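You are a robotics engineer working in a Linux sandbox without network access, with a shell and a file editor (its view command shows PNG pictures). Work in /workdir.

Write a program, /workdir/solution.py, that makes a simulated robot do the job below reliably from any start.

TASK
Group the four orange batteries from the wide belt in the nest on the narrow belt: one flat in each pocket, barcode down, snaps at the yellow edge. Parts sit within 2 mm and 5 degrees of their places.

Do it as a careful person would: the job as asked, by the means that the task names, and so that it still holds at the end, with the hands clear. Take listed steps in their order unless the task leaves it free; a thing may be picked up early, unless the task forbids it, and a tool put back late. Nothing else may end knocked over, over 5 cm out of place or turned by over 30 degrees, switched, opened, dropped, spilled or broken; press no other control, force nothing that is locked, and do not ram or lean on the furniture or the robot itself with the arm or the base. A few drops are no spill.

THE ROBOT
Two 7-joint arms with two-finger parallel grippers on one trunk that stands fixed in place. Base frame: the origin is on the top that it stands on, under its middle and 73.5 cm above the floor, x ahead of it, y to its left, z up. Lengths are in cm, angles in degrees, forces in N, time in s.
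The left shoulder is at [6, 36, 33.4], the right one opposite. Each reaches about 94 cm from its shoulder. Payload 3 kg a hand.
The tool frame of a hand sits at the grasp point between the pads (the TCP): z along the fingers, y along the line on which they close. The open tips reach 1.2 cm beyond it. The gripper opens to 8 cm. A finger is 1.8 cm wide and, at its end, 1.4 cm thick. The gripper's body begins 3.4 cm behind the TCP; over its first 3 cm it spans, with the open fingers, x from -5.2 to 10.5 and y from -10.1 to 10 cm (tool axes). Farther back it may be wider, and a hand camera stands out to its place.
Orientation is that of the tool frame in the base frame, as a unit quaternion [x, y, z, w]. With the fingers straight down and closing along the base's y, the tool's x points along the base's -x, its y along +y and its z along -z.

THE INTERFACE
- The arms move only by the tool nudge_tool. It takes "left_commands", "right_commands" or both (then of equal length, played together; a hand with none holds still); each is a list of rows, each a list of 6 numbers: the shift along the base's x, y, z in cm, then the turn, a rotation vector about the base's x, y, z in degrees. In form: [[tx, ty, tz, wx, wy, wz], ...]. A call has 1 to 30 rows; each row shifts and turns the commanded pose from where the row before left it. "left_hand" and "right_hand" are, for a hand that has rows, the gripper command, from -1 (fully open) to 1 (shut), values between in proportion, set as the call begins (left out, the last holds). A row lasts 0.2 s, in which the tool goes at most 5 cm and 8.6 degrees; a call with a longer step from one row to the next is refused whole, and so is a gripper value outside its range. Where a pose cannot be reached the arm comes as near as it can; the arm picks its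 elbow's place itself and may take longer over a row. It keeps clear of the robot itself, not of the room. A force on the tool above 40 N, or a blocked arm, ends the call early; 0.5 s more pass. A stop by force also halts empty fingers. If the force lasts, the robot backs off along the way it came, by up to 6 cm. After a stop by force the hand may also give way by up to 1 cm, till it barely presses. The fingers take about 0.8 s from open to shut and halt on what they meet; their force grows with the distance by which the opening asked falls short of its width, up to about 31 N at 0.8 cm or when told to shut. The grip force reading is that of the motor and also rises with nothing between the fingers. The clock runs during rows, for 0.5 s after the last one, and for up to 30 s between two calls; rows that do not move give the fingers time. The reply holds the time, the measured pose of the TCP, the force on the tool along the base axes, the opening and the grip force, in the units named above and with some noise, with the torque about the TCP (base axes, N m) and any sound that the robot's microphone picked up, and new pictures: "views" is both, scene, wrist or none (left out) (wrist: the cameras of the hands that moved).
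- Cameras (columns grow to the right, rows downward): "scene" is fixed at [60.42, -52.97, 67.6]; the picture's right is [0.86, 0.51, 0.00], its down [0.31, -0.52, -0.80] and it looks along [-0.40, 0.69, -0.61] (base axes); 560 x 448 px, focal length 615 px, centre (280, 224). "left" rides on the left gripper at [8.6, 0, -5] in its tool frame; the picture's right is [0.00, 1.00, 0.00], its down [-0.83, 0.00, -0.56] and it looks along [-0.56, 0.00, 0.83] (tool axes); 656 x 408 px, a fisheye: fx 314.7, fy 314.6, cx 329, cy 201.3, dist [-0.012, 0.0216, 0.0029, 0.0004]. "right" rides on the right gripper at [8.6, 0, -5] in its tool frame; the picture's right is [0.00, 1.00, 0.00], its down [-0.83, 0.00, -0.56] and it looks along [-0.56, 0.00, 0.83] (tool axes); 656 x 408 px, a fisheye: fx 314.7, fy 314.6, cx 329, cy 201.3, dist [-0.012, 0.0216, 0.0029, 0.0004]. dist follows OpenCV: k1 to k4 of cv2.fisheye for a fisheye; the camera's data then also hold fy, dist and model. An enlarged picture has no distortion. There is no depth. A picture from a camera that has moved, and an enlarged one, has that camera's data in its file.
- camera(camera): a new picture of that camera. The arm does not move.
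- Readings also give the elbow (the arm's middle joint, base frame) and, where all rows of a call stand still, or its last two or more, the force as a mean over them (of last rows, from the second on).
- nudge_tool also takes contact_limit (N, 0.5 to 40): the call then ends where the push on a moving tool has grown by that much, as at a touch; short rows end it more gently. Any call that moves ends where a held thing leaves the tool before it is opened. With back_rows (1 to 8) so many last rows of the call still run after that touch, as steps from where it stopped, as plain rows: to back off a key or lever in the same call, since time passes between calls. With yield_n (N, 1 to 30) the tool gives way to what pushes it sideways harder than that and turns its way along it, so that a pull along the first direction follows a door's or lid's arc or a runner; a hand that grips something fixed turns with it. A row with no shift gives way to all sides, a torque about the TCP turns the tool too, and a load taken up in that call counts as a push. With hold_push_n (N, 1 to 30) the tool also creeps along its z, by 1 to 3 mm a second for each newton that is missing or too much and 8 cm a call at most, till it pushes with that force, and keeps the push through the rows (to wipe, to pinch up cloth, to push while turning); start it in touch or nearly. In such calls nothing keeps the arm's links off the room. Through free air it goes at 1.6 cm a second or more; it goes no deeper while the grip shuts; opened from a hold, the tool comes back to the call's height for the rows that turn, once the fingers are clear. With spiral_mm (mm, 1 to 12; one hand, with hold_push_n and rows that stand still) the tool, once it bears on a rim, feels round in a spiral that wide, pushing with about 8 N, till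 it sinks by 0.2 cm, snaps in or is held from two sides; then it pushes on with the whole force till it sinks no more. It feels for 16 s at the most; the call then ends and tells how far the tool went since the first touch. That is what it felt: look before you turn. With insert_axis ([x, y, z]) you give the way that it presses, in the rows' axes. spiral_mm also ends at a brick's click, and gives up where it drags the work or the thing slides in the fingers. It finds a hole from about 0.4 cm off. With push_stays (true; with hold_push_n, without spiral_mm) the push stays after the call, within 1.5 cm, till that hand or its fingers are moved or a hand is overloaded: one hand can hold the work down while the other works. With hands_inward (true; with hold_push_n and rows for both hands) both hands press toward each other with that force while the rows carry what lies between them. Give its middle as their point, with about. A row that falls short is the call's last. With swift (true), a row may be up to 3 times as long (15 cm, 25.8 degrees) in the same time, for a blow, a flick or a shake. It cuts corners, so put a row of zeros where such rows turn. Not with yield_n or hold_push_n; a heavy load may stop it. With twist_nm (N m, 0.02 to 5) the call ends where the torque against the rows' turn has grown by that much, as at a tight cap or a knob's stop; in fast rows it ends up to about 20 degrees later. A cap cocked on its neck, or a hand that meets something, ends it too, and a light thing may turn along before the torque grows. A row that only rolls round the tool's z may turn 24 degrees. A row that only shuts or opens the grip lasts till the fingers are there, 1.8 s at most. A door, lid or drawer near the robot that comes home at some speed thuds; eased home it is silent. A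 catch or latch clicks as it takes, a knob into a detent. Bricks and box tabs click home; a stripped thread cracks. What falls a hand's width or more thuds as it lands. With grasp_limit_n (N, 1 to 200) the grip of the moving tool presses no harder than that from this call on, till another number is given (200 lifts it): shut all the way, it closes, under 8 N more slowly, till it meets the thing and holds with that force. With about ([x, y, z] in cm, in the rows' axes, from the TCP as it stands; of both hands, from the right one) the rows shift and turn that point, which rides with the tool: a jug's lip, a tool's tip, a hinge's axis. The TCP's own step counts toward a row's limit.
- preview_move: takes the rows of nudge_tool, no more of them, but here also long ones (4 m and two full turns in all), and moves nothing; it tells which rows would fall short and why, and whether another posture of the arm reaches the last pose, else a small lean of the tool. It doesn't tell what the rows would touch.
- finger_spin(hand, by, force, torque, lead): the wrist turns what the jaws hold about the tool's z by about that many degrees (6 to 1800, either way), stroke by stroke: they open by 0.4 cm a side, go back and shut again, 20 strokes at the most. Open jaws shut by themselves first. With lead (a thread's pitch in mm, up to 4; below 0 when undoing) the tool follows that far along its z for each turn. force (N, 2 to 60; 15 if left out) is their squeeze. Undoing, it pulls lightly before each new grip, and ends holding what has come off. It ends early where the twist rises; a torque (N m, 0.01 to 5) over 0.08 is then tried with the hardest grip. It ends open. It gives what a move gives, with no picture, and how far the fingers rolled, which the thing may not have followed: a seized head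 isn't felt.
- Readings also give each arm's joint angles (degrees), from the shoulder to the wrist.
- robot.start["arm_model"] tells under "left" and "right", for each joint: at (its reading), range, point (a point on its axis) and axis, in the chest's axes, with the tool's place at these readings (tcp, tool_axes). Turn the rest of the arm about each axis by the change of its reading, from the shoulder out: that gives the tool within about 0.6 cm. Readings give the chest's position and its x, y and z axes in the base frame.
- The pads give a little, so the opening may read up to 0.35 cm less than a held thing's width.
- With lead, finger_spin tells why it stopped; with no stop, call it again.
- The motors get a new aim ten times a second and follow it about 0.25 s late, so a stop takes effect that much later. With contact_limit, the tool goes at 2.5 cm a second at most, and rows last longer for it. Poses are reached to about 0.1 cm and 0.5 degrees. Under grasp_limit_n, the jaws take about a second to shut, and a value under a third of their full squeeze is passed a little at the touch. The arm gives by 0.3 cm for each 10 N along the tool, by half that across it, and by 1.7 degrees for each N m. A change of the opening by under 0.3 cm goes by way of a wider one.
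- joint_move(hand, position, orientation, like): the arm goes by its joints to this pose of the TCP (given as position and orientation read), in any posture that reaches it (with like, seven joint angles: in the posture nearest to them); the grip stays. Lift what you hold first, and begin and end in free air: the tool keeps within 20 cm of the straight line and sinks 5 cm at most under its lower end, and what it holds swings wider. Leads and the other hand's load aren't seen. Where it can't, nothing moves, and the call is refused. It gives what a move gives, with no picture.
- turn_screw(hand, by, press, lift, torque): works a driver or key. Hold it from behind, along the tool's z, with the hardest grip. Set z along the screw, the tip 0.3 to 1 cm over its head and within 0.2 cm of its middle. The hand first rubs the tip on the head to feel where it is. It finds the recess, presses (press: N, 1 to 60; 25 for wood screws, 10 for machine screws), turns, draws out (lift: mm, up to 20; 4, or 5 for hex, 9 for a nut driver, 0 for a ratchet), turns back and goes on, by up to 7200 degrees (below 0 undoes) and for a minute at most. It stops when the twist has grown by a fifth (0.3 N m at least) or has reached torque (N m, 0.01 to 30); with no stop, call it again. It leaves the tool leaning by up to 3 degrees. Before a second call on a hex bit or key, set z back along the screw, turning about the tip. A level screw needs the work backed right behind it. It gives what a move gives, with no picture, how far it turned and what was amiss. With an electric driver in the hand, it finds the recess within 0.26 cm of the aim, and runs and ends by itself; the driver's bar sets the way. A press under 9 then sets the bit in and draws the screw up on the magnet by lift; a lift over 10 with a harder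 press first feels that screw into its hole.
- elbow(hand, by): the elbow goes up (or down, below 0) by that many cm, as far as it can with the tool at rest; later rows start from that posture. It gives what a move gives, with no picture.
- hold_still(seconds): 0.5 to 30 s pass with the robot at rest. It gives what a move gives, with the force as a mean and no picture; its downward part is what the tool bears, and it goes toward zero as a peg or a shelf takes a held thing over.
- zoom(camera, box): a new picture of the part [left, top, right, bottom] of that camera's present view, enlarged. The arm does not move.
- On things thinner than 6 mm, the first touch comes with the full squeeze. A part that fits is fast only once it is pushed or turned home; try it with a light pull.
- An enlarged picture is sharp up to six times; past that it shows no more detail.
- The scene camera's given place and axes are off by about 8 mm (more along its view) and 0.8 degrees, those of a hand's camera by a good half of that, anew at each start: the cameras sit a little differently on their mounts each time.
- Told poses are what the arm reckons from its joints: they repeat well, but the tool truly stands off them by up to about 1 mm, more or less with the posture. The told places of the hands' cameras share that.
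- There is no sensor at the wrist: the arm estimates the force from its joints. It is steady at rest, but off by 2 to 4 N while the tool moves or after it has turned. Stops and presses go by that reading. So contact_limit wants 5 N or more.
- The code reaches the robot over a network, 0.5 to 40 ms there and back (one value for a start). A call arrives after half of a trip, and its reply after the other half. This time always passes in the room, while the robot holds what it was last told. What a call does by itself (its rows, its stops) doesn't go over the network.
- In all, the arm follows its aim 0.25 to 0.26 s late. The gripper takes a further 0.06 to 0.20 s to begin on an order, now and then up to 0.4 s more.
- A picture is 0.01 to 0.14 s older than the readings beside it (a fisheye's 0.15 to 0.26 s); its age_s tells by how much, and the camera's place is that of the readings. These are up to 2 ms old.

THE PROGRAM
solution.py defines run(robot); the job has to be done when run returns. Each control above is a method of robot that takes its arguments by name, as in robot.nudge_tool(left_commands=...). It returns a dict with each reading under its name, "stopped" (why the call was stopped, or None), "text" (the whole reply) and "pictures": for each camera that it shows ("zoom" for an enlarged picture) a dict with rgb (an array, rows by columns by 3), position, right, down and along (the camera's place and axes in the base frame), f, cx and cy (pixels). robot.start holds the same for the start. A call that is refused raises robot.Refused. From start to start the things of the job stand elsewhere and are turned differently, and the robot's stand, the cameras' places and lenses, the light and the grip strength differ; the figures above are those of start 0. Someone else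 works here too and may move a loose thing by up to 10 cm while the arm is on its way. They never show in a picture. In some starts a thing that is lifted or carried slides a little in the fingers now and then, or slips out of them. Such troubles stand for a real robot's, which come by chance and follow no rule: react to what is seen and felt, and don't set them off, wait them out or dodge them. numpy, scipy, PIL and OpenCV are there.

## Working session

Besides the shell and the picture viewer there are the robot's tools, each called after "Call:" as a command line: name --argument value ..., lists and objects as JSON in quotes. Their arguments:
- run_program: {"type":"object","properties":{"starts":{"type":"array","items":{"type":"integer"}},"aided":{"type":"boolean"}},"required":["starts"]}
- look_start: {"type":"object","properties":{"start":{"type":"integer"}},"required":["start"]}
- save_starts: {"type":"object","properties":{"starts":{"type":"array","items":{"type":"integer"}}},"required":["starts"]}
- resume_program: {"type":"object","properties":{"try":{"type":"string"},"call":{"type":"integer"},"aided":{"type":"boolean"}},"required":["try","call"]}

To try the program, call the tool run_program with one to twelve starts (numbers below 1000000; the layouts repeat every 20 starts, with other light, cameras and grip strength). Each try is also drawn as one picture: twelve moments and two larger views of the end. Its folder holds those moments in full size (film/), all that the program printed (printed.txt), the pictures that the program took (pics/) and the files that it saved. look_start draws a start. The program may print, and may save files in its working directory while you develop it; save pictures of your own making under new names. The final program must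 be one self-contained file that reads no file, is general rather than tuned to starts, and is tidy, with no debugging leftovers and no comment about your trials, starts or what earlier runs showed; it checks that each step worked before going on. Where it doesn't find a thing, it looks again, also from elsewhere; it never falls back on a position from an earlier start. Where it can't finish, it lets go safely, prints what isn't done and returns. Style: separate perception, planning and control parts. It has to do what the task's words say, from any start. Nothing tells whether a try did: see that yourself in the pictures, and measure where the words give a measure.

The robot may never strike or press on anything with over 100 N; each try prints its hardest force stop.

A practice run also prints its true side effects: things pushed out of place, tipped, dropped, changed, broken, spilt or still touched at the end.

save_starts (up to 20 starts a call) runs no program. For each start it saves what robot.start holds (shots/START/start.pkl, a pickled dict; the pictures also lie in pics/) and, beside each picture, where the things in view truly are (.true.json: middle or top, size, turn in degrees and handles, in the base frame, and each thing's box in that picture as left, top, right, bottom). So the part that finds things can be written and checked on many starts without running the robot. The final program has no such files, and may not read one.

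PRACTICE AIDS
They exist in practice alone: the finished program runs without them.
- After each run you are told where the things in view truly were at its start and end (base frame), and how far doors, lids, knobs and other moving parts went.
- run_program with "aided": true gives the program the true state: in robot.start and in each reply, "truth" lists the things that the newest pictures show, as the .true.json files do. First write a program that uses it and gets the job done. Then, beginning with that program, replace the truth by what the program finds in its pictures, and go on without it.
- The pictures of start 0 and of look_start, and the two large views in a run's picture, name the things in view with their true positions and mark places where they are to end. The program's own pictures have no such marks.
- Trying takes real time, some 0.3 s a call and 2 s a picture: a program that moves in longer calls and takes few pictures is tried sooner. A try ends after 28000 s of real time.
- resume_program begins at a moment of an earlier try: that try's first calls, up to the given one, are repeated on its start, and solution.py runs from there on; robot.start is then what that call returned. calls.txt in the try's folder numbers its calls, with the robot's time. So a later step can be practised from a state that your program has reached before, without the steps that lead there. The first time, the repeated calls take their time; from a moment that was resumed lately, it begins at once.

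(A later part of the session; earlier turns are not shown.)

Call:
run_program --starts '[1000,2001,3002,4003,5004,6005,7006,8007,9008,10009]'

```text
start 1000: the program ran to its end; ended at 235 s after 205 calls; force stops 0; side effects: none; picture: runs/018_start1000/film.png
truly, at the start (base frame, cm): rechargeable battery middle [28.6, 4.2, 0.9], turned -166.0 degrees; rechargeable battery middle [20.5, 14.2, 0.9], turned -152.0 degrees; rechargeable battery middle [26.0, -4.1, 0.9], turned -147.0 degrees; rechargeable battery middle [26.9, 11.3, 0.9], turned -24.0 degrees; block battery middle [61.1, -12.4, 0.9], turned 90.0 degrees; block battery middle [61.5, -19.6, 0.9], turned 90.0 degrees; block battery middle [61.3, -9.6, 0.9], turned 90.0 degrees; block battery middle [61.4, -22.4, 0.9], turned 90.0 degrees; block battery middle [61.3, -6.8, 0.9], turned 91.0 degrees; block battery middle [37.9, -13.0, 0.9], turned 84.0 degrees; block battery middle [61.0, 34.3, 0.9], turned 91.0 degrees; block battery middle [61.1, 37.1, 0.9], turned 90.0 degrees; block battery middle [37.5, -15.8, 0.9], turned 84.0 degrees; block battery middle [37.3, -18.6, 0.9], turned 85.0 degrees; block battery middle [61.5, -25.2, 0.9], turned 90.0 degrees; block battery middle [61.1, 39.9, 0.9], turned 92.0 degrees
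truly, at the end (base frame, cm): rechargeable battery middle [53.8, -2.5, 2.0], turned 90.0 degrees; rechargeable battery middle [53.8, -6.8, 2.0], turned 90.0 degrees; rechargeable battery middle [53.8, 1.6, 2.0], turned 90.0 degrees; rechargeable battery middle [53.8, 5.9, 2.0], turned 90.0 degrees; block battery middle [61.0, 42.7, 0.9], turned 91.0 degrees; block battery middle [60.7, 50.3, 0.9], turned 89.0 degrees; block battery middle [61.1, 39.9, 0.9], turned 92.0 degrees; block battery middle [61.1, 37.1, 0.9], turned 90.0 degrees; block battery middle [61.0, 34.3, 0.9], turned 91.0 degrees; block battery middle [40.8, 45.3, 0.9], turned 80.0 degrees; block battery middle [40.0, 40.4, 0.9], turned 72.0 degrees; block battery middle [43.8, 59.3, 0.9], turned 95.0 degrees; block battery middle [61.2, -28.0, 0.9], turned 89.0 degrees; block battery middle [61.3, 26.9, 0.9], turned 90.0 degrees; block battery middle [38.2, 55.7, 0.9], turned 40.0 degrees; block battery middle [36.5, 51.7, 0.9], turned 125.0 degrees
Setback: a battery slipped out of the fingers.
Setback: the fingers have no room beside a battery.
Setback: a battery is no longer where it was.
Done: all four batteries are seated in the nest.

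start 2001: the program ran to its end; ended at 260 s after 228 calls; force stops 0; side effects: none; picture: runs/018_start2001/film.png
truly, at the start (base frame, cm): rechargeable battery middle [36.8, 1.1, 0.9], turned 146.0 degrees; rechargeable battery middle [36.8, -20.4, 0.9], turned -101.0 degrees; rechargeable battery middle [31.1, 13.8, 0.9], turned 15.0 degrees; rechargeable battery middle [40.2, 12.7, 0.9], turned -30.0 degrees; block battery middle [51.2, 26.4, 0.9], turned 114.0 degrees; block battery middle [49.9, 28.8, 0.9], turned 113.0 degrees; block battery middle [48.9, 31.5, 0.9], turned 115.0 degrees; block battery middle [44.8, -21.1, 0.9], turned 90.0 degrees; block battery middle [44.7, -18.3, 0.9], turned 90.0 degrees; block battery middle [47.7, 34.0, 0.9], turned 114.0 degrees; block battery middle [44.8, -23.9, 0.9], turned 90.0 degrees; block battery middle [47.1, 19.8, 0.9], turned 93.0 degrees; block battery middle [44.7, -26.7, 0.9], turned 90.0 degrees; block battery middle [47.0, -11.4, 0.9], turned 84.0 degrees; block battery middle [47.2, 17.0, 0.9], turned 93.0 degrees; block battery middle [47.3, -8.6, 0.9], turned 85.0 degrees
truly, at the end (base frame, cm): rechargeable battery middle [63.8, 11.6, 2.0], turned 90.0 degrees; rechargeable battery middle [63.8, 7.5, 2.0], turned 90.0 degrees; rechargeable battery middle [63.8, 3.2, 2.0], turned 90.0 degrees; rechargeable battery middle [63.8, 15.8, 2.0], turned 90.0 degrees; block battery middle [47.7, 34.0, 0.9], turned 114.0 degrees; block battery middle [71.0, 44.3, 0.9], turned 91.0 degrees; block battery middle [48.9, 31.5, 0.9], turned 115.0 degrees; block battery middle [71.3, 36.9, 0.9], turned 90.0 degrees; block battery middle [49.9, 28.8, 0.9], turned 113.0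 degrees; block battery middle [71.2, 34.1, 0.9], turned 91.0 degrees; block battery middle [51.2, 26.4, 0.9], turned 114.0 degrees; block battery middle [71.3, 31.3, 0.9], turned 91.0 degrees; block battery middle [44.7, -26.7, 0.9], turned 90.0 degrees; block battery middle [71.4, 28.5, 0.9], turned 91.0 degrees; block battery middle [44.8, -23.9, 0.9], turned 90.0 degrees; block battery middle [44.8, -21.1, 0.9], turned 90.0 degrees
Setback: a battery slipped out of the fingers.
Setback: a battery slipped out of the fingers.
Setback: a battery slipped out of the fingers.
Done: all four batteries are seated in the nest.

start 3002: the program ran to its end; ended at 269 s after 230 calls; force stops 0; side effects: none; picture: runs/018_start3002/film.png
truly, at the start (base frame, cm): rechargeable battery middle [25.2, -19.2, 0.9], turned -157.0 degrees; rechargeable battery middle [25.2, 31.5, 0.9], turned -174.0 degrees; rechargeable battery middle [24.9, 51.6, 0.9], turned 38.0 degrees; rechargeable battery middle [24.4, 40.4, 0.9], turned 88.0 degrees; block battery middle [61.3, 0.4, 0.9], turned 90.0 degrees; block battery middle [61.1, -2.4, 0.9], turned 90.0 degrees; block battery middle [61.3, 3.2, 0.9], turned 91.0 degrees; block battery middle [61.2, 6.0, 0.9], turned 90.0 degrees; block battery middle [61.5, -9.6, 0.9], turned 90.0 degrees; grouping nest middle [53.8, 9.5, 0.9], turned 90.0 degrees; block battery middle [61.4, -12.4, 0.9], turned 90.0 degrees; block battery middle [61.4, 13.2, 0.9], turned 91.0 degrees; block battery middle [61.5, -15.2, 0.9], turned 90.0 degrees; block battery middle [61.2, 16.0, 0.9], turned 91.0 degrees; block battery middle [61.2, -18.0, 0.9], turned 89.0 degrees; block battery middle [61.3, 18.8, 0.9], turned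 92.0 degrees
truly, at the end (base frame, cm): rechargeable battery middle [53.8, 11.6, 2.0], turned 90.0 degrees; rechargeable battery middle [53.8, 15.9, 2.0], turned 90.0 degrees; rechargeable battery middle [53.8, 3.2, 2.0], turned 90.0 degrees; rechargeable battery middle [53.8, 7.4, 2.0], turned 90.0 degrees; block battery middle [61.1, 47.1, 0.9], turned 90.0 degrees; block battery middle [61.0, 44.3, 0.9], turned 91.0 degrees; block battery middle [61.0, 49.9, 0.9], turned 92.0 degrees; block battery middle [61.0, 52.7, 0.9], turned 91.0 degrees; block battery middle [61.3, 36.9, 0.9], turned 90.0 degrees; block battery middle [61.2, 34.1, 0.9], turned 91.0 degrees; block battery middle [60.7, 60.3, 0.9], turned 89.0 degrees; block battery middle [61.3, 31.3, 0.9], turned 91.0 degrees; block battery middle [40.0, 50.4, 0.9], turned 72.0 degrees; block battery middle [60.8, 63.1, 0.9], turned 88.0 degrees; block battery middle [40.8, 55.3, 0.9], turned 80.0 degrees; block battery middle [61.4, 28.5, 0.9], turned 91.0 degrees
Setback: found no way to a battery.
Setback: the fingers have no room beside a battery.
Setback: a battery is out of reach that way.
Done: all four batteries are seated in the nest.

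start 4003: the program ran to its end; ended at 228 s after 192 calls; force stops 0; side effects: none; picture: runs/018_start4003/film.png
truly, at the start (base frame, cm): rechargeable battery middle [33.1, -10.3, 0.9], turned -120.0 degrees; rechargeable battery middle [34.0, 28.0, 0.9], turned -111.0 degrees; rechargeable battery middle [33.9, 20.2, 0.9], turned -58.0 degrees; rechargeable battery middle [25.7, 26.1, 0.9], turned 84.0 degrees; grouping nest middle [58.8, 9.5, 0.9], turned 90.0 degrees; block battery middle [66.3, 0.4, 0.9], turned 90.0 degrees; block battery middle [66.3, 3.2, 0.9], turned 91.0 degrees; block battery middle [66.1, -2.4, 0.9], turned 90.0 degrees; block battery middle [66.2, 6.0, 0.9], turned 90.0 degrees; block battery middle [44.5, 43.1, 0.9], turned 35.0 degrees; block battery middle [45.0, 50.4, 0.9], turned 72.0 degrees; block battery middle [42.9, -3.0, 0.9], turned 84.0 degrees; block battery middle [66.5, -9.6, 0.9], turned 90.0 degrees; block battery middle [66.4, 13.2, 0.9], turned 91.0 degrees; block battery middle [42.7, 34.0, 0.9], turned 114.0 degrees; block battery middle [45.8, 55.3, 0.9], turned 80.0 degrees
truly, at the end (base frame, cm): rechargeable battery middle [58.8, 11.6, 2.0], turned 90.0 degrees; rechargeable battery middle [58.8, 3.2, 2.0], turned 90.0 degrees; rechargeable battery middle [58.8, 7.5, 2.0], turned 90.0 degrees; rechargeable battery middle [58.8, 15.9, 2.0], turned 90.0 degrees; block battery middle [66.0, 44.3, 0.9], turned 91.0 degrees; block battery middle [66.1, 47.1, 0.9], turned 90.0 degrees; block battery middle [66.0, 49.9, 0.9], turned 92.0 degrees; block battery middle [44.5, 43.1, 0.9], turned 35.0 degrees; block battery middle [66.0, 52.7, 0.9], turned 91.0 degrees; block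 battery middle [45.0, 50.4, 0.9], turned 72.0 degrees; block battery middle [66.3, 36.9, 0.9], turned 90.0 degrees; block battery middle [45.8, 55.3, 0.9], turned 80.0 degrees; block battery middle [66.2, 34.1, 0.9], turned 91.0 degrees; block battery middle [65.7, 60.3, 0.9], turned 89.0 degrees; block battery middle [66.3, 31.3, 0.9], turned 91.0 degrees; block battery middle [42.7, 34.0, 0.9], turned 114.0 degrees
Setback: a battery slipped out of the fingers.
Done: all four batteries are seated in the nest.

start 5004: the program ran to its end; ended at 181 s after 153 calls; force stops 0; side effects: none; picture: runs/018_start5004/film.png
truly, at the start (base frame, cm): rechargeable battery middle [28.3, -18.9, 0.9], turned -47.0 degrees; rechargeable battery middle [26.1, 17.6, 0.9], turned -5.0 degrees; rechargeable battery middle [34.3, -5.6, 0.9], turned -173.0 degrees; rechargeable battery middle [25.3, -0.9, 0.9], turned 77.0 degrees; block battery middle [61.2, 24.1, 0.9], turned 91.0 degrees; block battery middle [61.3, 21.3, 0.9], turned 91.0 degrees; block battery middle [61.3, 26.9, 0.9], turned 90.0 degrees; block battery middle [61.4, 18.5, 0.9], turned 91.0 degrees; block battery middle [61.0, 34.3, 0.9], turned 91.0 degrees; block battery middle [61.2, 11.6, 0.9], turned 91.0 degrees; block battery middle [61.4, -22.4, 0.9], turned 90.0 degrees; block battery middle [61.5, -19.6, 0.9], turned 90.0 degrees; block battery middle [61.5, -25.2, 0.9], turned 90.0 degrees; block battery middle [61.2, -28.0, 0.9], turned 89.0 degrees; block battery middle [61.1, 37.1, 0.9], turned 90.0 degrees; block battery middle [61.3, 8.8, 0.9], turned 92.0 degrees
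truly, at the end (base frame, cm): rechargeable battery middle [53.8, 5.9, 2.0], turned 90.0 degrees; rechargeable battery middle [53.8, -6.8, 2.0], turned 90.0 degrees; rechargeable battery middle [53.8, 1.6, 2.0], turned 90.0 degrees; rechargeable battery middle [53.8, -2.5, 2.0], turned 90.0 degrees; block battery middle [61.0, 34.3, 0.9], turned 91.0 degrees; block battery middle [61.2, -28.0, 0.9], turned 89.0 degrees; block battery middle [61.3, 26.9, 0.9], turned 90.0 degrees; block battery middle [39.5, 33.1, 0.9], turned 35.0 degrees; block battery middle [61.5, -25.2, 0.9], turned 90.0 degrees; block battery middle [61.2, 24.1, 0.9], turned 91.0 degrees; block battery middle [34.7, -36.7, 0.9], turned 90.0 degrees; block battery middle [61.4, -22.4, 0.9], turned 90.0 degrees; block battery middle [34.8, -33.9, 0.9], turned 90.0 degrees; block battery middle [61.3, 21.3, 0.9], turned 91.0 degrees; block battery middle [34.8, -31.1, 0.9], turned 90.0 degrees; block battery middle [61.5, -19.6, 0.9], turned 90.0 degrees
Done: all four batteries are seated in the nest.

start 6005: the program ran to its end; ended at 192 s after 165 calls; force stops 0; side effects: none; picture: runs/018_start6005/film.png
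truly, at the start (base frame, cm): rechargeable battery middle [31.9, -30.4, 0.9], turned 18.0 degrees; rechargeable battery middle [37.0, -19.7, 0.9], turned -77.0 degrees; rechargeable battery middle [39.9, -10.7, 0.9], turned -161.0 degrees; rechargeable battery middle [38.7, 21.4, 0.9], turned 163.0 degrees; block battery middle [51.2, 6.4, 0.9], turned 114.0 degrees; block battery middle [49.9, 8.9, 0.9], turned 113.0 degrees; block battery middle [48.9, 11.5, 0.9], turned 115.0 degrees; block battery middle [47.7, 14.0, 0.9], turned 114.0 degrees; block battery middle [47.3, -28.6, 0.9], turned 85.0 degrees; block battery middle [47.0, -31.3, 0.9], turned 84.0 degrees; block battery middle [47.5, -25.8, 0.9], turned 84.0 degrees; block battery middle [47.1, -0.2, 0.9], turned 93.0 degrees; block battery middle [47.9, -23.0, 0.9], turned 84.0 degrees; block battery middle [44.7, -38.3, 0.9], turned 90.0 degrees; block battery middle [47.2, -3.0, 0.9], turned 93.0 degrees; block battery middle [71.4, 8.5, 0.9], turned 91.0 degrees
truly, at the end (base frame, cm): rechargeable battery middle [63.8, -4.1, 2.0], turned 90.0 degrees; rechargeable battery middle [63.9, -12.5, 2.0], turned 90.0 degrees; rechargeable battery middle [63.9, -8.4, 2.0], turned 90.0 degrees; rechargeable battery middle [63.8, -16.8, 2.0], turned 90.0 degrees; block battery middle [46.5, 41.7, 0.9], turned 125.0 degrees; block battery middle [44.7, -46.7, 0.9], turned 90.0 degrees; block battery middle [44.8, -43.9, 0.9], turned 90.0 degrees; block battery middle [50.8, 35.4, 0.9], turned 80.0 degrees; block battery middle [44.8, -41.1, 0.9], turned 90.0 degrees; block battery middle [44.7, -38.3, 0.9], turned 90.0 degrees; block battery middle [70.8, 43.1, 0.9], turned 88.0 degrees; block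 battery middle [70.7, 40.3, 0.9], turned 89.0 degrees; block battery middle [50.0, 30.4, 0.9], turned 72.0 degrees; block battery middle [71.2, -38.0, 0.9], turned 89.0 degrees; block battery middle [47.0, -31.3, 0.9], turned 84.0 degrees; block battery middle [71.5, -35.2, 0.9], turned 90.0 degrees
Done: all four batteries are seated in the nest.

start 7006: the program ran to its end; ended at 186 s after 155 calls; force stops 0; side effects: none; picture: runs/018_start7006/film.png
truly, at the start (base frame, cm): rechargeable battery middle [39.7, 5.3, 0.9], turned 163.0 degrees; rechargeable battery middle [37.4, -14.5, 0.9], turned -67.0 degrees; rechargeable battery middle [41.2, -3.2, 0.9], turned 10.0 degrees; rechargeable battery middle [36.2, 23.4, 0.9], turned 69.0 degrees; block battery middle [47.3, -13.6, 0.9], turned 85.0 degrees; block battery middle [47.5, -10.8, 0.9], turned 84.0 degrees; block battery middle [47.0, -16.3, 0.9], turned 84.0 degrees; block battery middle [47.9, -8.0, 0.9], turned 84.0 degrees; block battery middle [44.7, -23.3, 0.9], turned 90.0 degrees; block battery middle [44.8, -26.1, 0.9], turned 90.0 degrees; block battery middle [44.8, -28.9, 0.9], turned 90.0 degrees; block battery middle [44.7, -31.7, 0.9], turned 90.0 degrees; block battery middle [71.5, -14.6, 0.9], turned 90.0 degrees; block battery middle [71.4, -17.4, 0.9], turned 90.0 degrees; block battery middle [47.4, 6.4, 0.9], turned 94.0 degrees; block battery middle [71.1, -7.4, 0.9], turned 90.0 degrees
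truly, at the end (base frame, cm): rechargeable battery middle [63.8, 6.6, 2.0], turned 90.0 degrees; rechargeable battery middle [63.8, 10.9, 2.0], turned 90.0 degrees; rechargeable battery middle [63.8, 2.5, 2.0], turned 90.0 degrees; rechargeable battery middle [63.8, -1.8, 2.0], turned 90.0 degrees; block battery middle [49.5, 38.1, 0.9], turned 35.0 degrees; block battery middle [71.0, 39.3, 0.9], turned 91.0 degrees; block battery middle [44.7, -31.7, 0.9], turned 90.0 degrees; block battery middle [47.7, 29.0, 0.9], turned 114.0 degrees; block battery middle [44.8, -28.9, 0.9], turned 90.0 degrees; block battery middle [71.3, 31.9, 0.9], turned 90.0 degrees; block battery middle [48.9, 26.5, 0.9], turned 115.0 degrees; block battery middle [71.2, 29.1, 0.9], turned 91.0 degrees; block battery middle [44.8, -26.1, 0.9], turned 90.0 degrees; block battery middle [49.9, 23.9, 0.9], turned 113.0 degrees; block battery middle [71.3, 26.3, 0.9], turned 91.0 degrees; block battery middle [51.2, 21.4, 0.9], turned 114.0 degrees
Done: all four batteries are seated in the nest.

start 8007: the program ran to its end; ended at 184 s after 157 calls; force stops 0; side effects: none; picture: runs/018_start8007/film.png
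truly, at the start (base frame, cm): rechargeable battery middle [40.3, -2.3, 0.9], turned 130.0 degrees; rechargeable battery middle [34.4, -24.3, 0.9], turned 100.0 degrees; rechargeable battery middle [36.3, 22.7, 0.9], turned -16.0 degrees; rechargeable battery middle [33.6, 9.9, 0.9], turned 44.0 degrees; block battery middle [49.5, 38.1, 0.9], turned 35.0 degrees; block battery middle [47.7, 29.0, 0.9], turned 114.0 degrees; block battery middle [48.9, 26.5, 0.9], turned 115.0 degrees; block battery middle [49.9, 23.9, 0.9], turned 113.0 degrees; block battery middle [51.2, 21.4, 0.9], turned 114.0 degrees; block battery middle [47.0, -16.3, 0.9], turned 84.0 degrees; block battery middle [47.3, -13.6, 0.9], turned 85.0 degrees; block battery middle [44.7, -23.3, 0.9], turned 90.0 degrees; block battery middle [50.0, 45.4, 0.9], turned 72.0 degrees; block battery middle [44.8, -26.1, 0.9], turned 90.0 degrees; block battery middle [71.3, 31.9, 0.9], turned 90.0 degrees; block battery middle [47.5, -10.8, 0.9], turned 84.0 degrees
truly, at the end (base frame, cm): rechargeable battery middle [63.7, 6.6, 2.0], turned 90.0 degrees; rechargeable battery middle [63.7, 2.5, 2.0], turned 90.0 degrees; rechargeable battery middle [63.8, -1.7, 2.0], turned 90.0 degrees; rechargeable battery middle [63.7, 10.8, 2.0], turned 90.0 degrees; block battery middle [50.0, 45.4, 0.9], turned 72.0 degrees; block battery middle [50.8, 50.4, 0.9], turned 80.0 degrees; block battery middle [49.5, 38.1, 0.9], turned 35.0 degrees; block battery middle [46.5, 56.7, 0.9], turned 125.0 degrees; block battery middle [71.1, 42.1, 0.9], turned 90.0 degrees; block battery middle [71.0, 39.3, 0.9], turned 91.0 degrees; block battery middle [48.2, 60.7, 0.9], turned 40.0 degrees; block battery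 middle [53.8, 64.3, 0.9], turned 95.0 degrees; block battery middle [44.7, -31.7, 0.9], turned 90.0 degrees; block battery middle [47.7, 29.0, 0.9], turned 114.0 degrees; block battery middle [44.8, -28.9, 0.9], turned 90.0 degrees; block battery middle [71.3, 31.9, 0.9], turned 90.0 degrees
Done: all four batteries are seated in the nest.

start 9008: the program ran to its end; ended at 199 s after 178 calls; force stops 0; side effects: none; picture: runs/018_start9008/film.png
truly, at the start (base frame, cm): rechargeable battery middle [38.1, -15.5, 0.9], turned 16.0 degrees; rechargeable battery middle [37.9, 8.7, 0.9], turned 65.0 degrees; rechargeable battery middle [32.1, -4.2, 0.9], turned 134.0 degrees; rechargeable battery middle [39.4, 24.6, 0.9], turned 73.0 degrees; block battery middle [71.2, 29.1, 0.9], turned 91.0 degrees; block battery middle [71.3, 31.9, 0.9], turned 90.0 degrees; block battery middle [71.3, 26.3, 0.9], turned 91.0 degrees; block battery middle [47.0, -16.4, 0.9], turned 84.0 degrees; block battery middle [71.4, 23.5, 0.9], turned 91.0 degrees; block battery middle [49.9, 23.8, 0.9], turned 113.0 degrees; block battery middle [48.9, 26.5, 0.9], turned 115.0 degrees; block battery middle [51.2, 21.4, 0.9], turned 114.0 degrees; block battery middle [47.3, -13.6, 0.9], turned 85.0 degrees; block battery middle [44.7, -23.3, 0.9], turned 90.0 degrees; block battery middle [47.7, 29.0, 0.9], turned 114.0 degrees; block battery middle [44.8, -26.1, 0.9], turned 90.0 degrees
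truly, at the end (base frame, cm): rechargeable battery middle [63.9, 10.8, 2.0], turned 90.0 degrees; rechargeable battery middle [63.8, 2.5, 2.0], turned 90.0 degrees; rechargeable battery middle [63.8, 6.6, 2.0], turned 90.0 degrees; rechargeable battery middle [63.8, -1.8, 2.0], turned 90.0 degrees; block battery middle [50.0, 45.4, 0.9], turned 72.0 degrees; block battery middle [49.5, 38.1, 0.9], turned 35.0 degrees; block battery middle [71.1, 42.1, 0.9], turned 90.0 degrees; block battery middle [71.0, 39.3, 0.9], turned 91.0 degrees; block battery middle [44.7, -31.7, 0.9], turned 90.0 degrees; block battery middle [47.7, 29.0, 0.9], turned 114.0 degrees; block battery middle [44.8, -28.9, 0.9], turned 90.0 degrees; block battery middle [71.3, 31.9, 0.9], turned 90.0 degrees; block battery middle [48.9, 26.5, 0.9], turned 115.0 degrees; block battery middle [71.2, 29.1, 0.9], turned 91.0 degrees; block battery middle [44.8, -26.1, 0.9], turned 90.0 degrees; block battery middle [49.9, 23.8, 0.9], turned 113.0 degrees
Setback: a battery is no longer where it was.
Done: all four batteries are seated in the nest.

start 10009: the program ran to its end; ended at 245 s after 226 calls; force stops 0; side effects: none; picture: runs/018_start10009/film.png
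truly, at the start (base frame, cm): rechargeable battery middle [37.2, -31.2, 0.9], turned 88.0 degrees; rechargeable battery middle [34.4, 0.4, 0.9], turned 18.0 degrees; rechargeable battery middle [41.0, -8.4, 0.9], turned 101.0 degrees; rechargeable battery middle [36.7, 9.7, 0.9], turned -110.0 degrees; block battery middle [44.8, -36.1, 0.9], turned 90.0 degrees; block battery middle [44.7, -33.3, 0.9], turned 90.0 degrees; block battery middle [44.8, -38.9, 0.9], turned 90.0 degrees; block battery middle [44.7, -41.7, 0.9], turned 90.0 degrees; block battery middle [47.0, -26.4, 0.9], turned 84.0 degrees; block battery middle [51.2, 11.4, 0.9], turned 114.0 degrees; block battery middle [49.9, 13.8, 0.9], turned 113.0 degrees; block battery middle [71.2, -33.0, 0.9], turned 89.0 degrees; block battery middle [48.9, 16.5, 0.9], turned 115.0 degrees; block battery middle [71.5, -30.2, 0.9], turned 90.0 degrees; block battery middle [47.3, -23.6, 0.9], turned 85.0 degrees; block battery middle [47.7, 19.0, 0.9], turned 114.0 degrees
truly, at the end (base frame, cm): rechargeable battery middle [63.8, -11.8, 2.0], turned 90.0 degrees; rechargeable battery middle [63.8, -3.4, 2.0], turned 90.0 degrees; rechargeable battery middle [63.8, -7.5, 2.0], turned 90.0 degrees; rechargeable battery middle [63.8, 0.8, 2.0], turned 90.0 degrees; block battery middle [50.8, 40.3, 0.9], turned 80.0 degrees; block battery middle [53.8, 54.3, 0.9], turned 95.0 degrees; block battery middle [46.5, 46.7, 0.9], turned 125.0 degrees; block battery middle [44.7, -41.7, 0.9], turned 90.0 degrees; block battery middle [50.0, 35.4, 0.9], turned 72.0 degrees; block battery middle [44.8, -38.9, 0.9], turned 90.0 degrees; block battery middle [70.7, 45.3, 0.9], turned 89.0 degrees; block battery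 middle [70.8, 48.1, 0.9], turned 88.0 degrees; block battery middle [44.8, -36.1, 0.9], turned 90.0 degrees; block battery middle [70.8, 50.9, 0.9], turned 88.0 degrees; block battery middle [71.0, 53.7, 0.9], turned 89.0 degrees; block battery middle [44.7, -33.3, 0.9], turned 90.0 degrees
Setback: a battery slipped out of the fingers.
Setback: a battery slipped out of the fingers.
Setback: a battery slipped out of the fingers.
Done: all four batteries are seated in the nest.
```

Call:
run_program --starts '[11010,12011,13012,14013,15014,16015,17016,18017,19018,20019]'

```text
start 11010: the program ran to its end; ended at 265 s after 250 calls; force stops 0; side effects: none; picture: runs/019_start11010/film.png
truly, at the start (base frame, cm): rechargeable battery middle [26.5, -13.7, 0.9], turned -131.0 degrees; rechargeable battery middle [30.1, 2.2, 0.9], turned 40.0 degrees; rechargeable battery middle [25.7, 9.9, 0.9], turned 120.0 degrees; rechargeable battery middle [21.6, -1.0, 0.9], turned 24.0 degrees; block battery middle [61.4, -22.4, 0.9], turned 90.0 degrees; block battery middle [61.5, -25.2, 0.9], turned 90.0 degrees; block battery middle [61.5, -19.6, 0.9], turned 90.0 degrees; block battery middle [61.3, 21.3, 0.9], turned 91.0 degrees; block battery middle [61.4, 18.5, 0.9], turned 91.0 degrees; block battery middle [37.0, -21.4, 0.9], turned 84.0 degrees; block battery middle [37.3, -18.6, 0.9], turned 85.0 degrees; block battery middle [61.2, -28.0, 0.9], turned 89.0 degrees; block battery middle [61.2, 24.1, 0.9], turned 91.0 degrees; block battery middle [37.5, -15.8, 0.9], turned 84.0 degrees; block battery middle [61.3, 26.9, 0.9], turned 90.0 degrees; block battery middle [61.2, 11.6, 0.9], turned 91.0 degrees
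truly, at the end (base frame, cm): rechargeable battery middle [53.8, 1.5, 2.0], turned 90.0 degrees; rechargeable battery middle [53.8, 5.8, 2.0], turned 90.0 degrees; rechargeable battery middle [53.8, -6.8, 2.0], turned 90.0 degrees; rechargeable battery middle [53.8, -2.6, 2.0], turned 90.0 degrees; block battery middle [61.0, 42.7, 0.9], turned 91.0 degrees; block battery middle [61.1, 39.9, 0.9], turned 92.0 degrees; block battery middle [61.1, 37.1, 0.9], turned 90.0 degrees; block battery middle [61.0, 34.3, 0.9], turned 91.0 degrees; block battery middle [40.8, 45.3, 0.9], turned 80.0 degrees; block battery middle [40.0, 40.4, 0.9], turned 72.0 degrees; block battery middle [61.2, -28.0, 0.9], turned 89.0 degrees; block battery middle [61.3, 26.9, 0.9], turned 90.0 degrees; block battery middle [38.2, 55.7, 0.9], turned 40.0 degrees; block battery middle [36.5, 51.7, 0.9], turned 125.0 degrees; block battery middle [39.5, 33.1, 0.9], turned 35.0 degrees; block battery middle [61.5, -25.2, 0.9], turned 90.0 degrees
Setback: a battery slipped out of the fingers.
Setback: a battery slipped out of the fingers.
Setback: a battery slipped out of the fingers.
Setback: a battery is no longer where it was.
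Setback: a battery slipped out of the fingers.
Done: all four batteries are seated in the nest.

start 12011: the program ran to its end; ended at 259 s after 224 calls; force stops 0; side effects: none; picture: runs/019_start12011/film.png
truly, at the start (base frame, cm): rechargeable battery middle [38.4, -28.8, 0.9], turned -171.0 degrees; rechargeable battery middle [38.2, 9.3, 0.9], turned 86.0 degrees; rechargeable battery middle [40.3, 26.4, 0.9], turned -158.0 degrees; rechargeable battery middle [37.1, 16.9, 0.9], turned -132.0 degrees; block battery middle [71.0, 29.3, 0.9], turned 91.0 degrees; block battery middle [49.5, 28.1, 0.9], turned 35.0 degrees; block battery middle [71.1, 32.1, 0.9], turned 90.0 degrees; block battery middle [50.0, 35.4, 0.9], turned 72.0 degrees; block battery middle [71.1, 34.9, 0.9], turned 92.0 degrees; block battery middle [71.3, 21.9, 0.9], turned 90.0 degrees; block battery middle [47.9, -18.0, 0.9], turned 84.0 degrees; block battery middle [71.0, 37.7, 0.9], turned 91.0 degrees; block battery middle [47.5, -20.8, 0.9], turned 84.0 degrees; block battery middle [71.2, 19.1, 0.9], turned 91.0 degrees; block battery middle [50.8, 40.4, 0.9], turned 80.0 degrees; block battery middle [47.3, -23.6, 0.9], turned 85.0 degrees
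truly, at the end (base frame, cm): rechargeable battery middle [63.8, 0.9, 2.0], turned 90.0 degrees; rechargeable battery middle [63.8, -3.4, 2.0], turned 90.0 degrees; rechargeable battery middle [63.8, -11.8, 2.0], turned 90.0 degrees; rechargeable battery middle [63.8, -7.5, 2.0], turned 90.0 degrees; block battery middle [50.8, 40.4, 0.9], turned 80.0 degrees; block battery middle [53.8, 54.3, 0.9], turned 95.0 degrees; block battery middle [48.2, 50.7, 0.9], turned 40.0 degrees; block battery middle [46.5, 46.7, 0.9], turned 125.0 degrees; block battery middle [50.0, 35.4, 0.9], turned 72.0 degrees; block battery middle [44.7, -41.7, 0.9], turned 90.0 degrees; block battery middle [44.8, -38.9, 0.9], turned 90.0 degrees; block battery middle [49.0, 58.1, 0.9], turned 55.0 degrees; block battery middle [70.7, 45.3, 0.9], turned 89.0 degrees; block battery middle [70.8, 48.1, 0.9], turned 88.0 degrees; block battery middle [44.8, -36.1, 0.9], turned 90.0 degrees; block battery middle [70.8, 50.9, 0.9], turned 88.0 degrees
Setback: no battery shows between the fingers.
Setback: a battery slipped out of the fingers.
Setback: a battery slipped out of the fingers.
Done: all four batteries are seated in the nest.

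start 13012: the program ran to its end; ended at 194 s after 172 calls; force stops 0; side effects: none; picture: runs/019_start13012/film.png
truly, at the start (base frame, cm): rechargeable battery middle [21.9, -11.7, 0.9], turned 20.0 degrees; rechargeable battery middle [20.0, 0.0, 0.9], turned -89.0 degrees; rechargeable battery middle [25.6, 12.2, 0.9], turned 25.0 degrees; rechargeable battery middle [21.1, 22.3, 0.9], turned -91.0 degrees; block battery middle [56.5, -14.6, 0.9], turned 90.0 degrees; block battery middle [56.4, -17.4, 0.9], turned 90.0 degrees; block battery middle [56.1, 42.1, 0.9], turned 90.0 degrees; block battery middle [56.0, 39.3, 0.9], turned 91.0 degrees; block battery middle [56.1, -7.4, 0.9], turned 90.0 degrees; block battery middle [56.1, 44.9, 0.9], turned 92.0 degrees; block battery middle [56.5, -20.2, 0.9], turned 90.0 degrees; block battery middle [56.3, -4.6, 0.9], turned 90.0 degrees; block battery middle [56.0, 47.7, 0.9], turned 91.0 degrees; block battery middle [56.2, -23.0, 0.9], turned 89.0 degrees; block battery middle [56.3, 31.9, 0.9], turned 90.0 degrees; block battery middle [56.3, -1.8, 0.9], turned 91.0 degrees
truly, at the end (base frame, cm): rechargeable battery middle [48.8, 6.6, 2.0], turned 90.0 degrees; rechargeable battery middle [48.8, 2.5, 2.0], turned 90.0 degrees; rechargeable battery middle [48.8, 10.9, 2.0], turned 90.0 degrees; rechargeable battery middle [48.7, -1.8, 2.0], turned 90.0 degrees; block battery middle [56.3, 26.3, 0.9], turned 91.0 degrees; block battery middle [35.8, 50.3, 0.9], turned 80.0 degrees; block battery middle [35.0, 45.4, 0.9], turned 72.0 degrees; block battery middle [56.4, 23.5, 0.9], turned 91.0 degrees; block battery middle [34.5, 38.1, 0.9], turned 35.0 degrees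; block battery middle [56.2, -23.0, 0.9], turned 89.0 degrees; block battery middle [56.5, -20.2, 0.9], turned 90.0 degrees; block battery middle [56.4, -17.4, 0.9], turned 90.0 degrees; block battery middle [32.7, 29.0, 0.9], turned 114.0 degrees; block battery middle [56.2, 16.6, 0.9], turned 91.0 degrees; block battery middle [33.9, 26.5, 0.9], turned 115.0 degrees; block battery middle [29.7, -31.7, 0.9], turned 90.0 degrees
Setback: a battery is no longer where it was.
Done: all four batteries are seated in the nest.

start 14013: the program ran to its end; ended at 226 s after 205 calls; force stops 0; side effects: none; picture: runs/019_start14013/film.png
truly, at the start (base frame, cm): rechargeable battery middle [21.5, -12.8, 0.9], turned 113.0 degrees; rechargeable battery middle [14.3, 20.8, 0.9], turned 83.0 degrees; rechargeable battery middle [21.2, -1.3, 0.9], turned 175.0 degrees; rechargeable battery middle [20.6, 29.1, 0.9], turned 32.0 degrees; block battery middle [56.3, 0.4, 0.9], turned 90.0 degrees; block battery middle [56.1, -2.4, 0.9], turned 90.0 degrees; block battery middle [56.3, 3.2, 0.9], turned 91.0 degrees; block battery middle [56.2, 6.0, 0.9], turned 90.0 degrees; block battery middle [56.5, -9.6, 0.9], turned 90.0 degrees; block battery middle [56.0, 44.3, 0.9], turned 91.0 degrees; block battery middle [56.1, 47.1, 0.9], turned 90.0 degrees; block battery middle [56.0, 49.9, 0.9], turned 92.0 degrees; block battery middle [56.4, -12.4, 0.9], turned 90.0 degrees; block battery middle [56.0, 52.7, 0.9], turned 91.0 degrees; block battery middle [56.3, 36.9, 0.9], turned 90.0 degrees; block battery middle [56.4, 13.2, 0.9], turned 91.0 degrees
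truly, at the end (base frame, cm): rechargeable battery middle [48.7, 11.6, 2.0], turned 90.0 degrees; rechargeable battery middle [48.8, 3.2, 2.0], turned 90.0 degrees; rechargeable battery middle [48.7, 7.5, 2.0], turned 90.0 degrees; rechargeable battery middle [48.7, 15.8, 2.0], turned 90.0 degrees; block battery middle [56.1, 47.1, 0.9], turned 90.0 degrees; block battery middle [56.0, 44.3, 0.9], turned 91.0 degrees; block battery middle [56.0, 49.9, 0.9], turned 92.0 degrees; block battery middle [56.0, 52.7, 0.9], turned 91.0 degrees; block battery middle [56.3, 36.9, 0.9], turned 90.0 degrees; block battery middle [56.2, 34.1, 0.9], turned 91.0 degrees; block battery middle [56.3, 31.3, 0.9], turned 91.0 degrees; block battery middle [56.4, 28.5, 0.9], turned 91.0 degrees; block battery middle [35.0, 50.4, 0.9], turned 72.0 degrees; block battery middle [34.5, 43.1, 0.9], turned 35.0 degrees; block battery middle [35.8, 55.3, 0.9], turned 80.0 degrees; block battery middle [56.2, 21.6, 0.9], turned 91.0 degrees
Setback: a battery slipped out of the fingers.
Setback: a battery slipped out of the fingers.
Done: all four batteries are seated in the nest.

start 15014: the program ran to its end; ended at 190 s after 158 calls; force stops 0; side effects: none; picture: runs/019_start15014/film.png
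truly, at the start (base frame, cm): rechargeable battery middle [40.4, -11.0, 0.9], turned -22.0 degrees; rechargeable battery middle [28.8, -21.2, 0.9], turned -146.0 degrees; rechargeable battery middle [25.8, 16.3, 0.9], turned 127.0 degrees; rechargeable battery middle [31.1, -5.5, 0.9], turned 46.0 degrees; block battery middle [46.2, 11.4, 0.9], turned 114.0 degrees; block battery middle [44.9, 13.8, 0.9], turned 113.0 degrees; block battery middle [66.2, -33.0, 0.9], turned 89.0 degrees; block battery middle [66.2, 6.6, 0.9], turned 91.0 degrees; block battery middle [66.4, 13.5, 0.9], turned 91.0 degrees; block battery middle [66.5, -30.2, 0.9], turned 90.0 degrees; block battery middle [66.3, 16.3, 0.9], turned 91.0 degrees; block battery middle [43.9, 16.5, 0.9], turned 115.0 degrees; block battery middle [66.4, -27.4, 0.9], turned 90.0 degrees; block battery middle [66.3, 3.8, 0.9], turned 92.0 degrees; block battery middle [66.2, 19.1, 0.9], turned 91.0 degrees; block battery middle [66.5, -24.6, 0.9], turned 90.0 degrees
truly, at the end (base frame, cm): rechargeable battery middle [58.8, -7.5, 2.0], turned 90.0 degrees; rechargeable battery middle [58.7, 0.9, 2.0], turned 90.0 degrees; rechargeable battery middle [58.8, -11.7, 2.0], turned 90.0 degrees; rechargeable battery middle [58.7, -3.4, 2.0], turned 90.0 degrees; block battery middle [65.7, 45.3, 0.9], turned 89.0 degrees; block battery middle [65.8, 48.1, 0.9], turned 88.0 degrees; block battery middle [65.8, 50.9, 0.9], turned 88.0 degrees; block battery middle [48.8, 54.3, 0.9], turned 95.0 degrees; block battery middle [45.8, 40.3, 0.9], turned 80.0 degrees; block battery middle [66.0, 53.7, 0.9], turned 89.0 degrees; block battery middle [66.0, 37.7, 0.9], turned 91.0 degrees; block battery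 middle [43.2, 50.7, 0.9], turned 40.0 degrees; block battery middle [41.5, 46.7, 0.9], turned 125.0 degrees; block battery middle [66.1, 34.9, 0.9], turned 92.0 degrees; block battery middle [45.0, 35.4, 0.9], turned 72.0 degrees; block battery middle [66.2, -33.0, 0.9], turned 89.0 degrees
Done: all four batteries are seated in the nest.

start 16015: the program ran to its end; ended at 291 s after 265 calls; force stops 0; side effects: none; picture: runs/019_start16015/film.png
truly, at the start (base frame, cm): rechargeable battery middle [37.2, -17.1, 0.9], turned 87.0 degrees; rechargeable battery middle [41.6, 8.5, 0.9], turned -179.0 degrees; rechargeable battery middle [37.4, 40.1, 0.9], turned 29.0 degrees; rechargeable battery middle [40.4, 25.5, 0.9], turned -41.0 degrees; block battery middle [48.9, 31.5, 0.9], turned 115.0 degrees; block battery middle [47.7, 34.0, 0.9], turned 114.0 degrees; block battery middle [49.9, 28.8, 0.9], turned 113.0 degrees; block battery middle [51.2, 26.4, 0.9], turned 114.0 degrees; block battery middle [47.1, 19.8, 0.9], turned 93.0 degrees; block battery middle [47.5, -5.8, 0.9], turned 84.0 degrees; block battery middle [47.3, -8.6, 0.9], turned 85.0 degrees; block battery middle [49.5, 43.1, 0.9], turned 35.0 degrees; block battery middle [47.9, -3.0, 0.9], turned 84.0 degrees; block battery middle [47.0, -11.4, 0.9], turned 84.0 degrees; block battery middle [47.2, 17.0, 0.9], turned 93.0 degrees; block battery middle [44.7, -18.3, 0.9], turned 90.0 degrees
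truly, at the end (base frame, cm): rechargeable battery middle [63.8, 11.6, 2.0], turned 90.0 degrees; rechargeable battery middle [63.8, 3.2, 2.0], turned 89.0 degrees; rechargeable battery middle [63.9, 15.8, 2.0], turned 90.0 degrees; rechargeable battery middle [63.8, 7.5, 2.0], turned 90.0 degrees; block battery middle [47.7, 34.0, 0.9], turned 114.0 degrees; block battery middle [71.0, 44.3, 0.9], turned 91.0 degrees; block battery middle [48.9, 31.5, 0.9], turned 115.0 degrees; block battery middle [71.3, 36.9, 0.9], turned 90.0 degrees; block battery middle [49.9, 28.8, 0.9], turned 113.0 degrees; block battery middle [71.2, 34.1, 0.9], turned 91.0 degrees; block battery middle [51.2, 26.4, 0.9], turned 114.0 degrees; block battery middle [71.3, 31.3, 0.9], turned 91.0 degrees; block battery middle [44.7, -26.7, 0.9], turned 90.0 degrees; block battery middle [71.4, 28.5, 0.9], turned 91.0 degrees; block battery middle [44.8, -23.9, 0.9], turned 90.0 degrees; block battery middle [44.8, -21.1, 0.9], turned 90.0 degrees
Setback: a battery is no longer where it was.
Setback: the fingers have no room beside a battery.
Setback: a battery slipped out of the fingers.
Setback: a battery slipped out of the fingers.
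Setback: a battery slipped out of the fingers.
Done: all four batteries are seated in the nest.

start 17016: the program ran to its end; ended at 223 s after 205 calls; force stops 0; side effects: none; picture: runs/019_start17016/film.png
truly, at the start (base frame, cm): rechargeable battery middle [21.9, 15.6, 0.9], turned 0.0 degrees; rechargeable battery middle [29.1, 11.9, 0.9], turned 117.0 degrees; rechargeable battery middle [30.4, 4.5, 0.9], turned 153.0 degrees; rechargeable battery middle [25.0, 33.5, 0.9], turned -12.0 degrees; grouping nest middle [53.8, 9.5, 0.9], turned 90.0 degrees; block battery middle [61.2, 6.0, 0.9], turned 90.0 degrees; block battery middle [61.3, 3.2, 0.9], turned 91.0 degrees; block battery middle [61.3, 0.4, 0.9], turned 90.0 degrees; block battery middle [61.4, 13.2, 0.9], turned 91.0 degrees; block battery middle [61.1, -2.4, 0.9], turned 90.0 degrees; block battery middle [61.2, 16.0, 0.9], turned 91.0 degrees; block battery middle [61.3, 18.8, 0.9], turned 92.0 degrees; block battery middle [61.2, 21.6, 0.9], turned 91.0 degrees; block battery middle [61.5, -9.6, 0.9], turned 90.0 degrees; block battery middle [37.4, 11.4, 0.9], turned 94.0 degrees; block battery middle [39.5, 43.1, 0.9], turned 35.0 degrees
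truly, at the end (base frame, cm): rechargeable battery middle [53.8, 3.3, 2.0], turned 90.0 degrees; rechargeable battery middle [53.8, 7.5, 2.0], turned 90.0 degrees; rechargeable battery middle [53.8, 11.6, 2.0], turned 90.0 degrees; rechargeable battery middle [53.8, 15.9, 2.0], turned 90.0 degrees; block battery middle [61.1, 47.1, 0.9], turned 90.0 degrees; block battery middle [61.0, 44.3, 0.9], turned 91.0 degrees; block battery middle [61.1, 49.9, 0.9], turned 92.0 degrees; block battery middle [61.0, 52.7, 0.9], turned 91.0 degrees; block battery middle [61.3, 36.9, 0.9], turned 90.0 degrees; block battery middle [61.2, 34.1, 0.9], turned 91.0 degrees; block battery middle [60.7, 60.3, 0.9], turned 89.0 degrees; block battery middle [61.3, 31.3, 0.9], turned 91.0 degrees; block battery middle [40.0, 50.4, 0.9], turned 72.0 degrees; block battery middle [39.5, 43.1, 0.9], turned 35.0 degrees; block battery middle [60.8, 63.1, 0.9], turned 88.0 degrees; block battery middle [40.8, 55.3, 0.9], turned 80.0 degrees
Setback: a battery slipped out of the fingers.
Setback: a battery slipped out of the fingers.
Done: all four batteries are seated in the nest.

start 18017: the program ran to its end; ended at 345 s after 306 calls; force stops 0; side effects: none; picture: runs/019_start18017/film.png
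truly, at the start (base frame, cm): rechargeable battery middle [30.1, -14.7, 0.9], turned 150.0 degrees; rechargeable battery middle [31.2, 14.3, 0.9], turned -150.0 degrees; rechargeable battery middle [29.1, -0.9, 0.9], turned -84.0 degrees; rechargeable battery middle [32.7, 7.2, 0.9], turned 64.0 degrees; block battery middle [66.2, -18.0, 0.9], turned 89.0 degrees; block battery middle [66.5, -15.2, 0.9], turned 90.0 degrees; block battery middle [66.4, -12.4, 0.9], turned 90.0 degrees; block battery middle [66.5, -9.6, 0.9], turned 90.0 degrees; block battery middle [46.2, 26.4, 0.9], turned 114.0 degrees; block battery middle [44.9, 28.8, 0.9], turned 113.0 degrees; block battery middle [66.4, 28.5, 0.9], turned 91.0 degrees; block battery middle [66.3, 31.3, 0.9], turned 91.0 degrees; block battery middle [66.2, 34.1, 0.9], turned 91.0 degrees; block battery middle [43.9, 31.5, 0.9], turned 115.0 degrees; block battery middle [66.2, 21.6, 0.9], turned 91.0 degrees; block battery middle [66.3, 36.9, 0.9], turned 90.0 degrees
truly, at the end (base frame, cm): rechargeable battery middle [58.9, 7.4, 2.0], turned 90.0 degrees; rechargeable battery middle [58.8, 3.2, 2.0], turned 90.0 degrees; rechargeable battery middle [58.8, 11.6, 2.0], turned 90.0 degrees; rechargeable battery middle [58.8, 15.8, 2.0], turned 90.0 degrees; block battery middle [66.0, 44.3, 0.9], turned 91.0 degrees; block battery middle [66.1, 47.1, 0.9], turned 90.0 degrees; block battery middle [44.5, 43.1, 0.9], turned 35.0 degrees; block battery middle [45.0, 50.4, 0.9], turned 72.0 degrees; block battery middle [66.3, 36.9, 0.9], turned 90.0 degrees; block battery middle [45.8, 55.3, 0.9], turned 80.0 degrees; block battery middle [66.2, 34.1, 0.9], turned 91.0 degrees; block battery middle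 [66.3, 31.3, 0.9], turned 91.0 degrees; block battery middle [42.7, 34.0, 0.9], turned 114.0 degrees; block battery middle [43.9, 31.5, 0.9], turned 115.0 degrees; block battery middle [66.4, 28.5, 0.9], turned 91.0 degrees; block battery middle [44.9, 28.8, 0.9], turned 113.0 degrees
Setback: a battery slipped out of the fingers.
Setback: a battery slipped out of the fingers.
Setback: a battery slipped out of the fingers.
Setback: a battery slipped out of the fingers.
Setback: a battery slipped out of the fingers.
Setback: a battery is not squarely between the fingers.
Setback: a battery slipped out of the fingers.
Done: all four batteries are seated in the nest.

start 19018: the program ran to its end; ended at 188 s after 160 calls; force stops 0; side effects: none; picture: runs/019_start19018/film.png
truly, at the start (base frame, cm): rechargeable battery middle [20.1, -17.8, 0.9], turned 56.0 degrees; rechargeable battery middle [23.5, -7.7, 0.9], turned -35.0 degrees; rechargeable battery middle [23.5, 12.7, 0.9], turned -47.0 degrees; rechargeable battery middle [18.4, 22.7, 0.9], turned 40.0 degrees; block battery middle [56.0, 29.3, 0.9], turned 91.0 degrees; block battery middle [56.1, 32.1, 0.9], turned 90.0 degrees; block battery middle [56.3, 21.9, 0.9], turned 90.0 degrees; block battery middle [56.1, 34.9, 0.9], turned 92.0 degrees; block battery middle [56.2, 19.1, 0.9], turned 91.0 degrees; block battery middle [56.0, 37.7, 0.9], turned 91.0 degrees; block battery middle [56.3, 16.3, 0.9], turned 91.0 degrees; block battery middle [56.4, 13.5, 0.9], turned 91.0 degrees; block battery middle [34.5, 28.1, 0.9], turned 35.0 degrees; block battery middle [56.1, -17.4, 0.9], turned 90.0 degrees; block battery middle [56.3, -14.6, 0.9], turned 90.0 degrees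; block battery middle [35.0, 35.4, 0.9], turned 72.0 degrees
truly, at the end (base frame, cm): rechargeable battery middle [48.8, 0.8, 2.0], turned 90.0 degrees; rechargeable battery middle [48.8, -3.5, 2.0], turned 90.0 degrees; rechargeable battery middle [48.8, -7.6, 2.0], turned 90.0 degrees; rechargeable battery middle [48.8, -11.8, 2.0], turned 90.0 degrees; block battery middle [56.2, -33.0, 0.9], turned 89.0 degrees; block battery middle [56.5, -30.2, 0.9], turned 90.0 degrees; block battery middle [56.4, -27.4, 0.9], turned 90.0 degrees; block battery middle [35.8, 40.3, 0.9], turned 80.0 degrees; block battery middle [56.5, -24.6, 0.9], turned 90.0 degrees; block battery middle [35.0, 35.4, 0.9], turned 72.0 degrees; block battery middle [56.3, 21.9, 0.9], turned 90.0 degrees; block battery middle [29.7, -41.7, 0.9], turned 90.0 degrees; block battery middle [56.2, 19.1, 0.9], turned 91.0 degrees; block battery middle [29.8, -38.9, 0.9], turned 90.0 degrees; block battery middle [34.5, 28.1, 0.9], turned 35.0 degrees; block battery middle [29.8, -36.1, 0.9], turned 90.0 degrees
Done: all four batteries are seated in the nest.

start 20019: the program ran to its end; ended at 240 s after 209 calls; force stops 0; side effects: none; picture: runs/019_start20019/film.png
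truly, at the start (base frame, cm): rechargeable battery middle [27.6, -34.7, 0.9], turned -132.0 degrees; rechargeable battery middle [31.0, -17.9, 0.9], turned 29.0 degrees; rechargeable battery middle [35.0, -1.9, 0.9], turned -75.0 degrees; rechargeable battery middle [29.6, 12.9, 0.9], turned -133.0 degrees; block battery middle [46.2, 11.4, 0.9], turned 114.0 degrees; grouping nest middle [58.8, -5.5, 0.9], turned 90.0 degrees; block battery middle [66.2, 6.6, 0.9], turned 91.0 degrees; block battery middle [66.3, 3.8, 0.9], turned 92.0 degrees; block battery middle [66.2, 1.0, 0.9], turned 91.0 degrees; block battery middle [39.7, -41.7, 0.9], turned 90.0 degrees; block battery middle [42.1, 4.8, 0.9], turned 93.0 degrees; block battery middle [66.4, -1.8, 0.9], turned 91.0 degrees; block battery middle [42.2, 2.0, 0.9], turned 93.0 degrees; block battery middle [44.9, 13.9, 0.9], turned 113.0 degrees; block battery middle [39.8, -38.9, 0.9], turned 90.0 degrees; block battery middle [42.2, -0.8, 0.9], turned 93.0 degrees
truly, at the end (base frame, cm): rechargeable battery middle [58.8, 0.8, 2.0], turned 90.0 degrees; rechargeable battery middle [58.8, -7.5, 2.0], turned 90.0 degrees; rechargeable battery middle [58.8, -3.4, 2.0], turned 90.0 degrees; rechargeable battery middle [58.7, -11.8, 2.0], turned 90.0 degrees; block battery middle [48.8, 54.3, 0.9], turned 95.0 degrees; block battery middle [45.8, 40.3, 0.9], turned 80.0 degrees; block battery middle [66.0, 37.7, 0.9], turned 91.0 degrees; block battery middle [43.2, 50.7, 0.9], turned 40.0 degrees; block battery middle [41.5, 46.7, 0.9], turned 125.0 degrees; block battery middle [66.1, 34.9, 0.9], turned 92.0 degrees; block battery middle [45.0, 35.4, 0.9], turned 72.0 degrees; block battery middle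 [66.2, -33.0, 0.9], turned 89.0 degrees; block battery middle [39.7, -41.7, 0.9], turned 90.0 degrees; block battery middle [66.1, 32.1, 0.9], turned 90.0 degrees; block battery middle [44.0, 58.1, 0.9], turned 55.0 degrees; block battery middle [39.8, -38.9, 0.9], turned 90.0 degrees
Setback: a battery slipped out of the fingers.
Setback: a battery slipped out of the fingers.
Done: all four batteries are seated in the nest.
```

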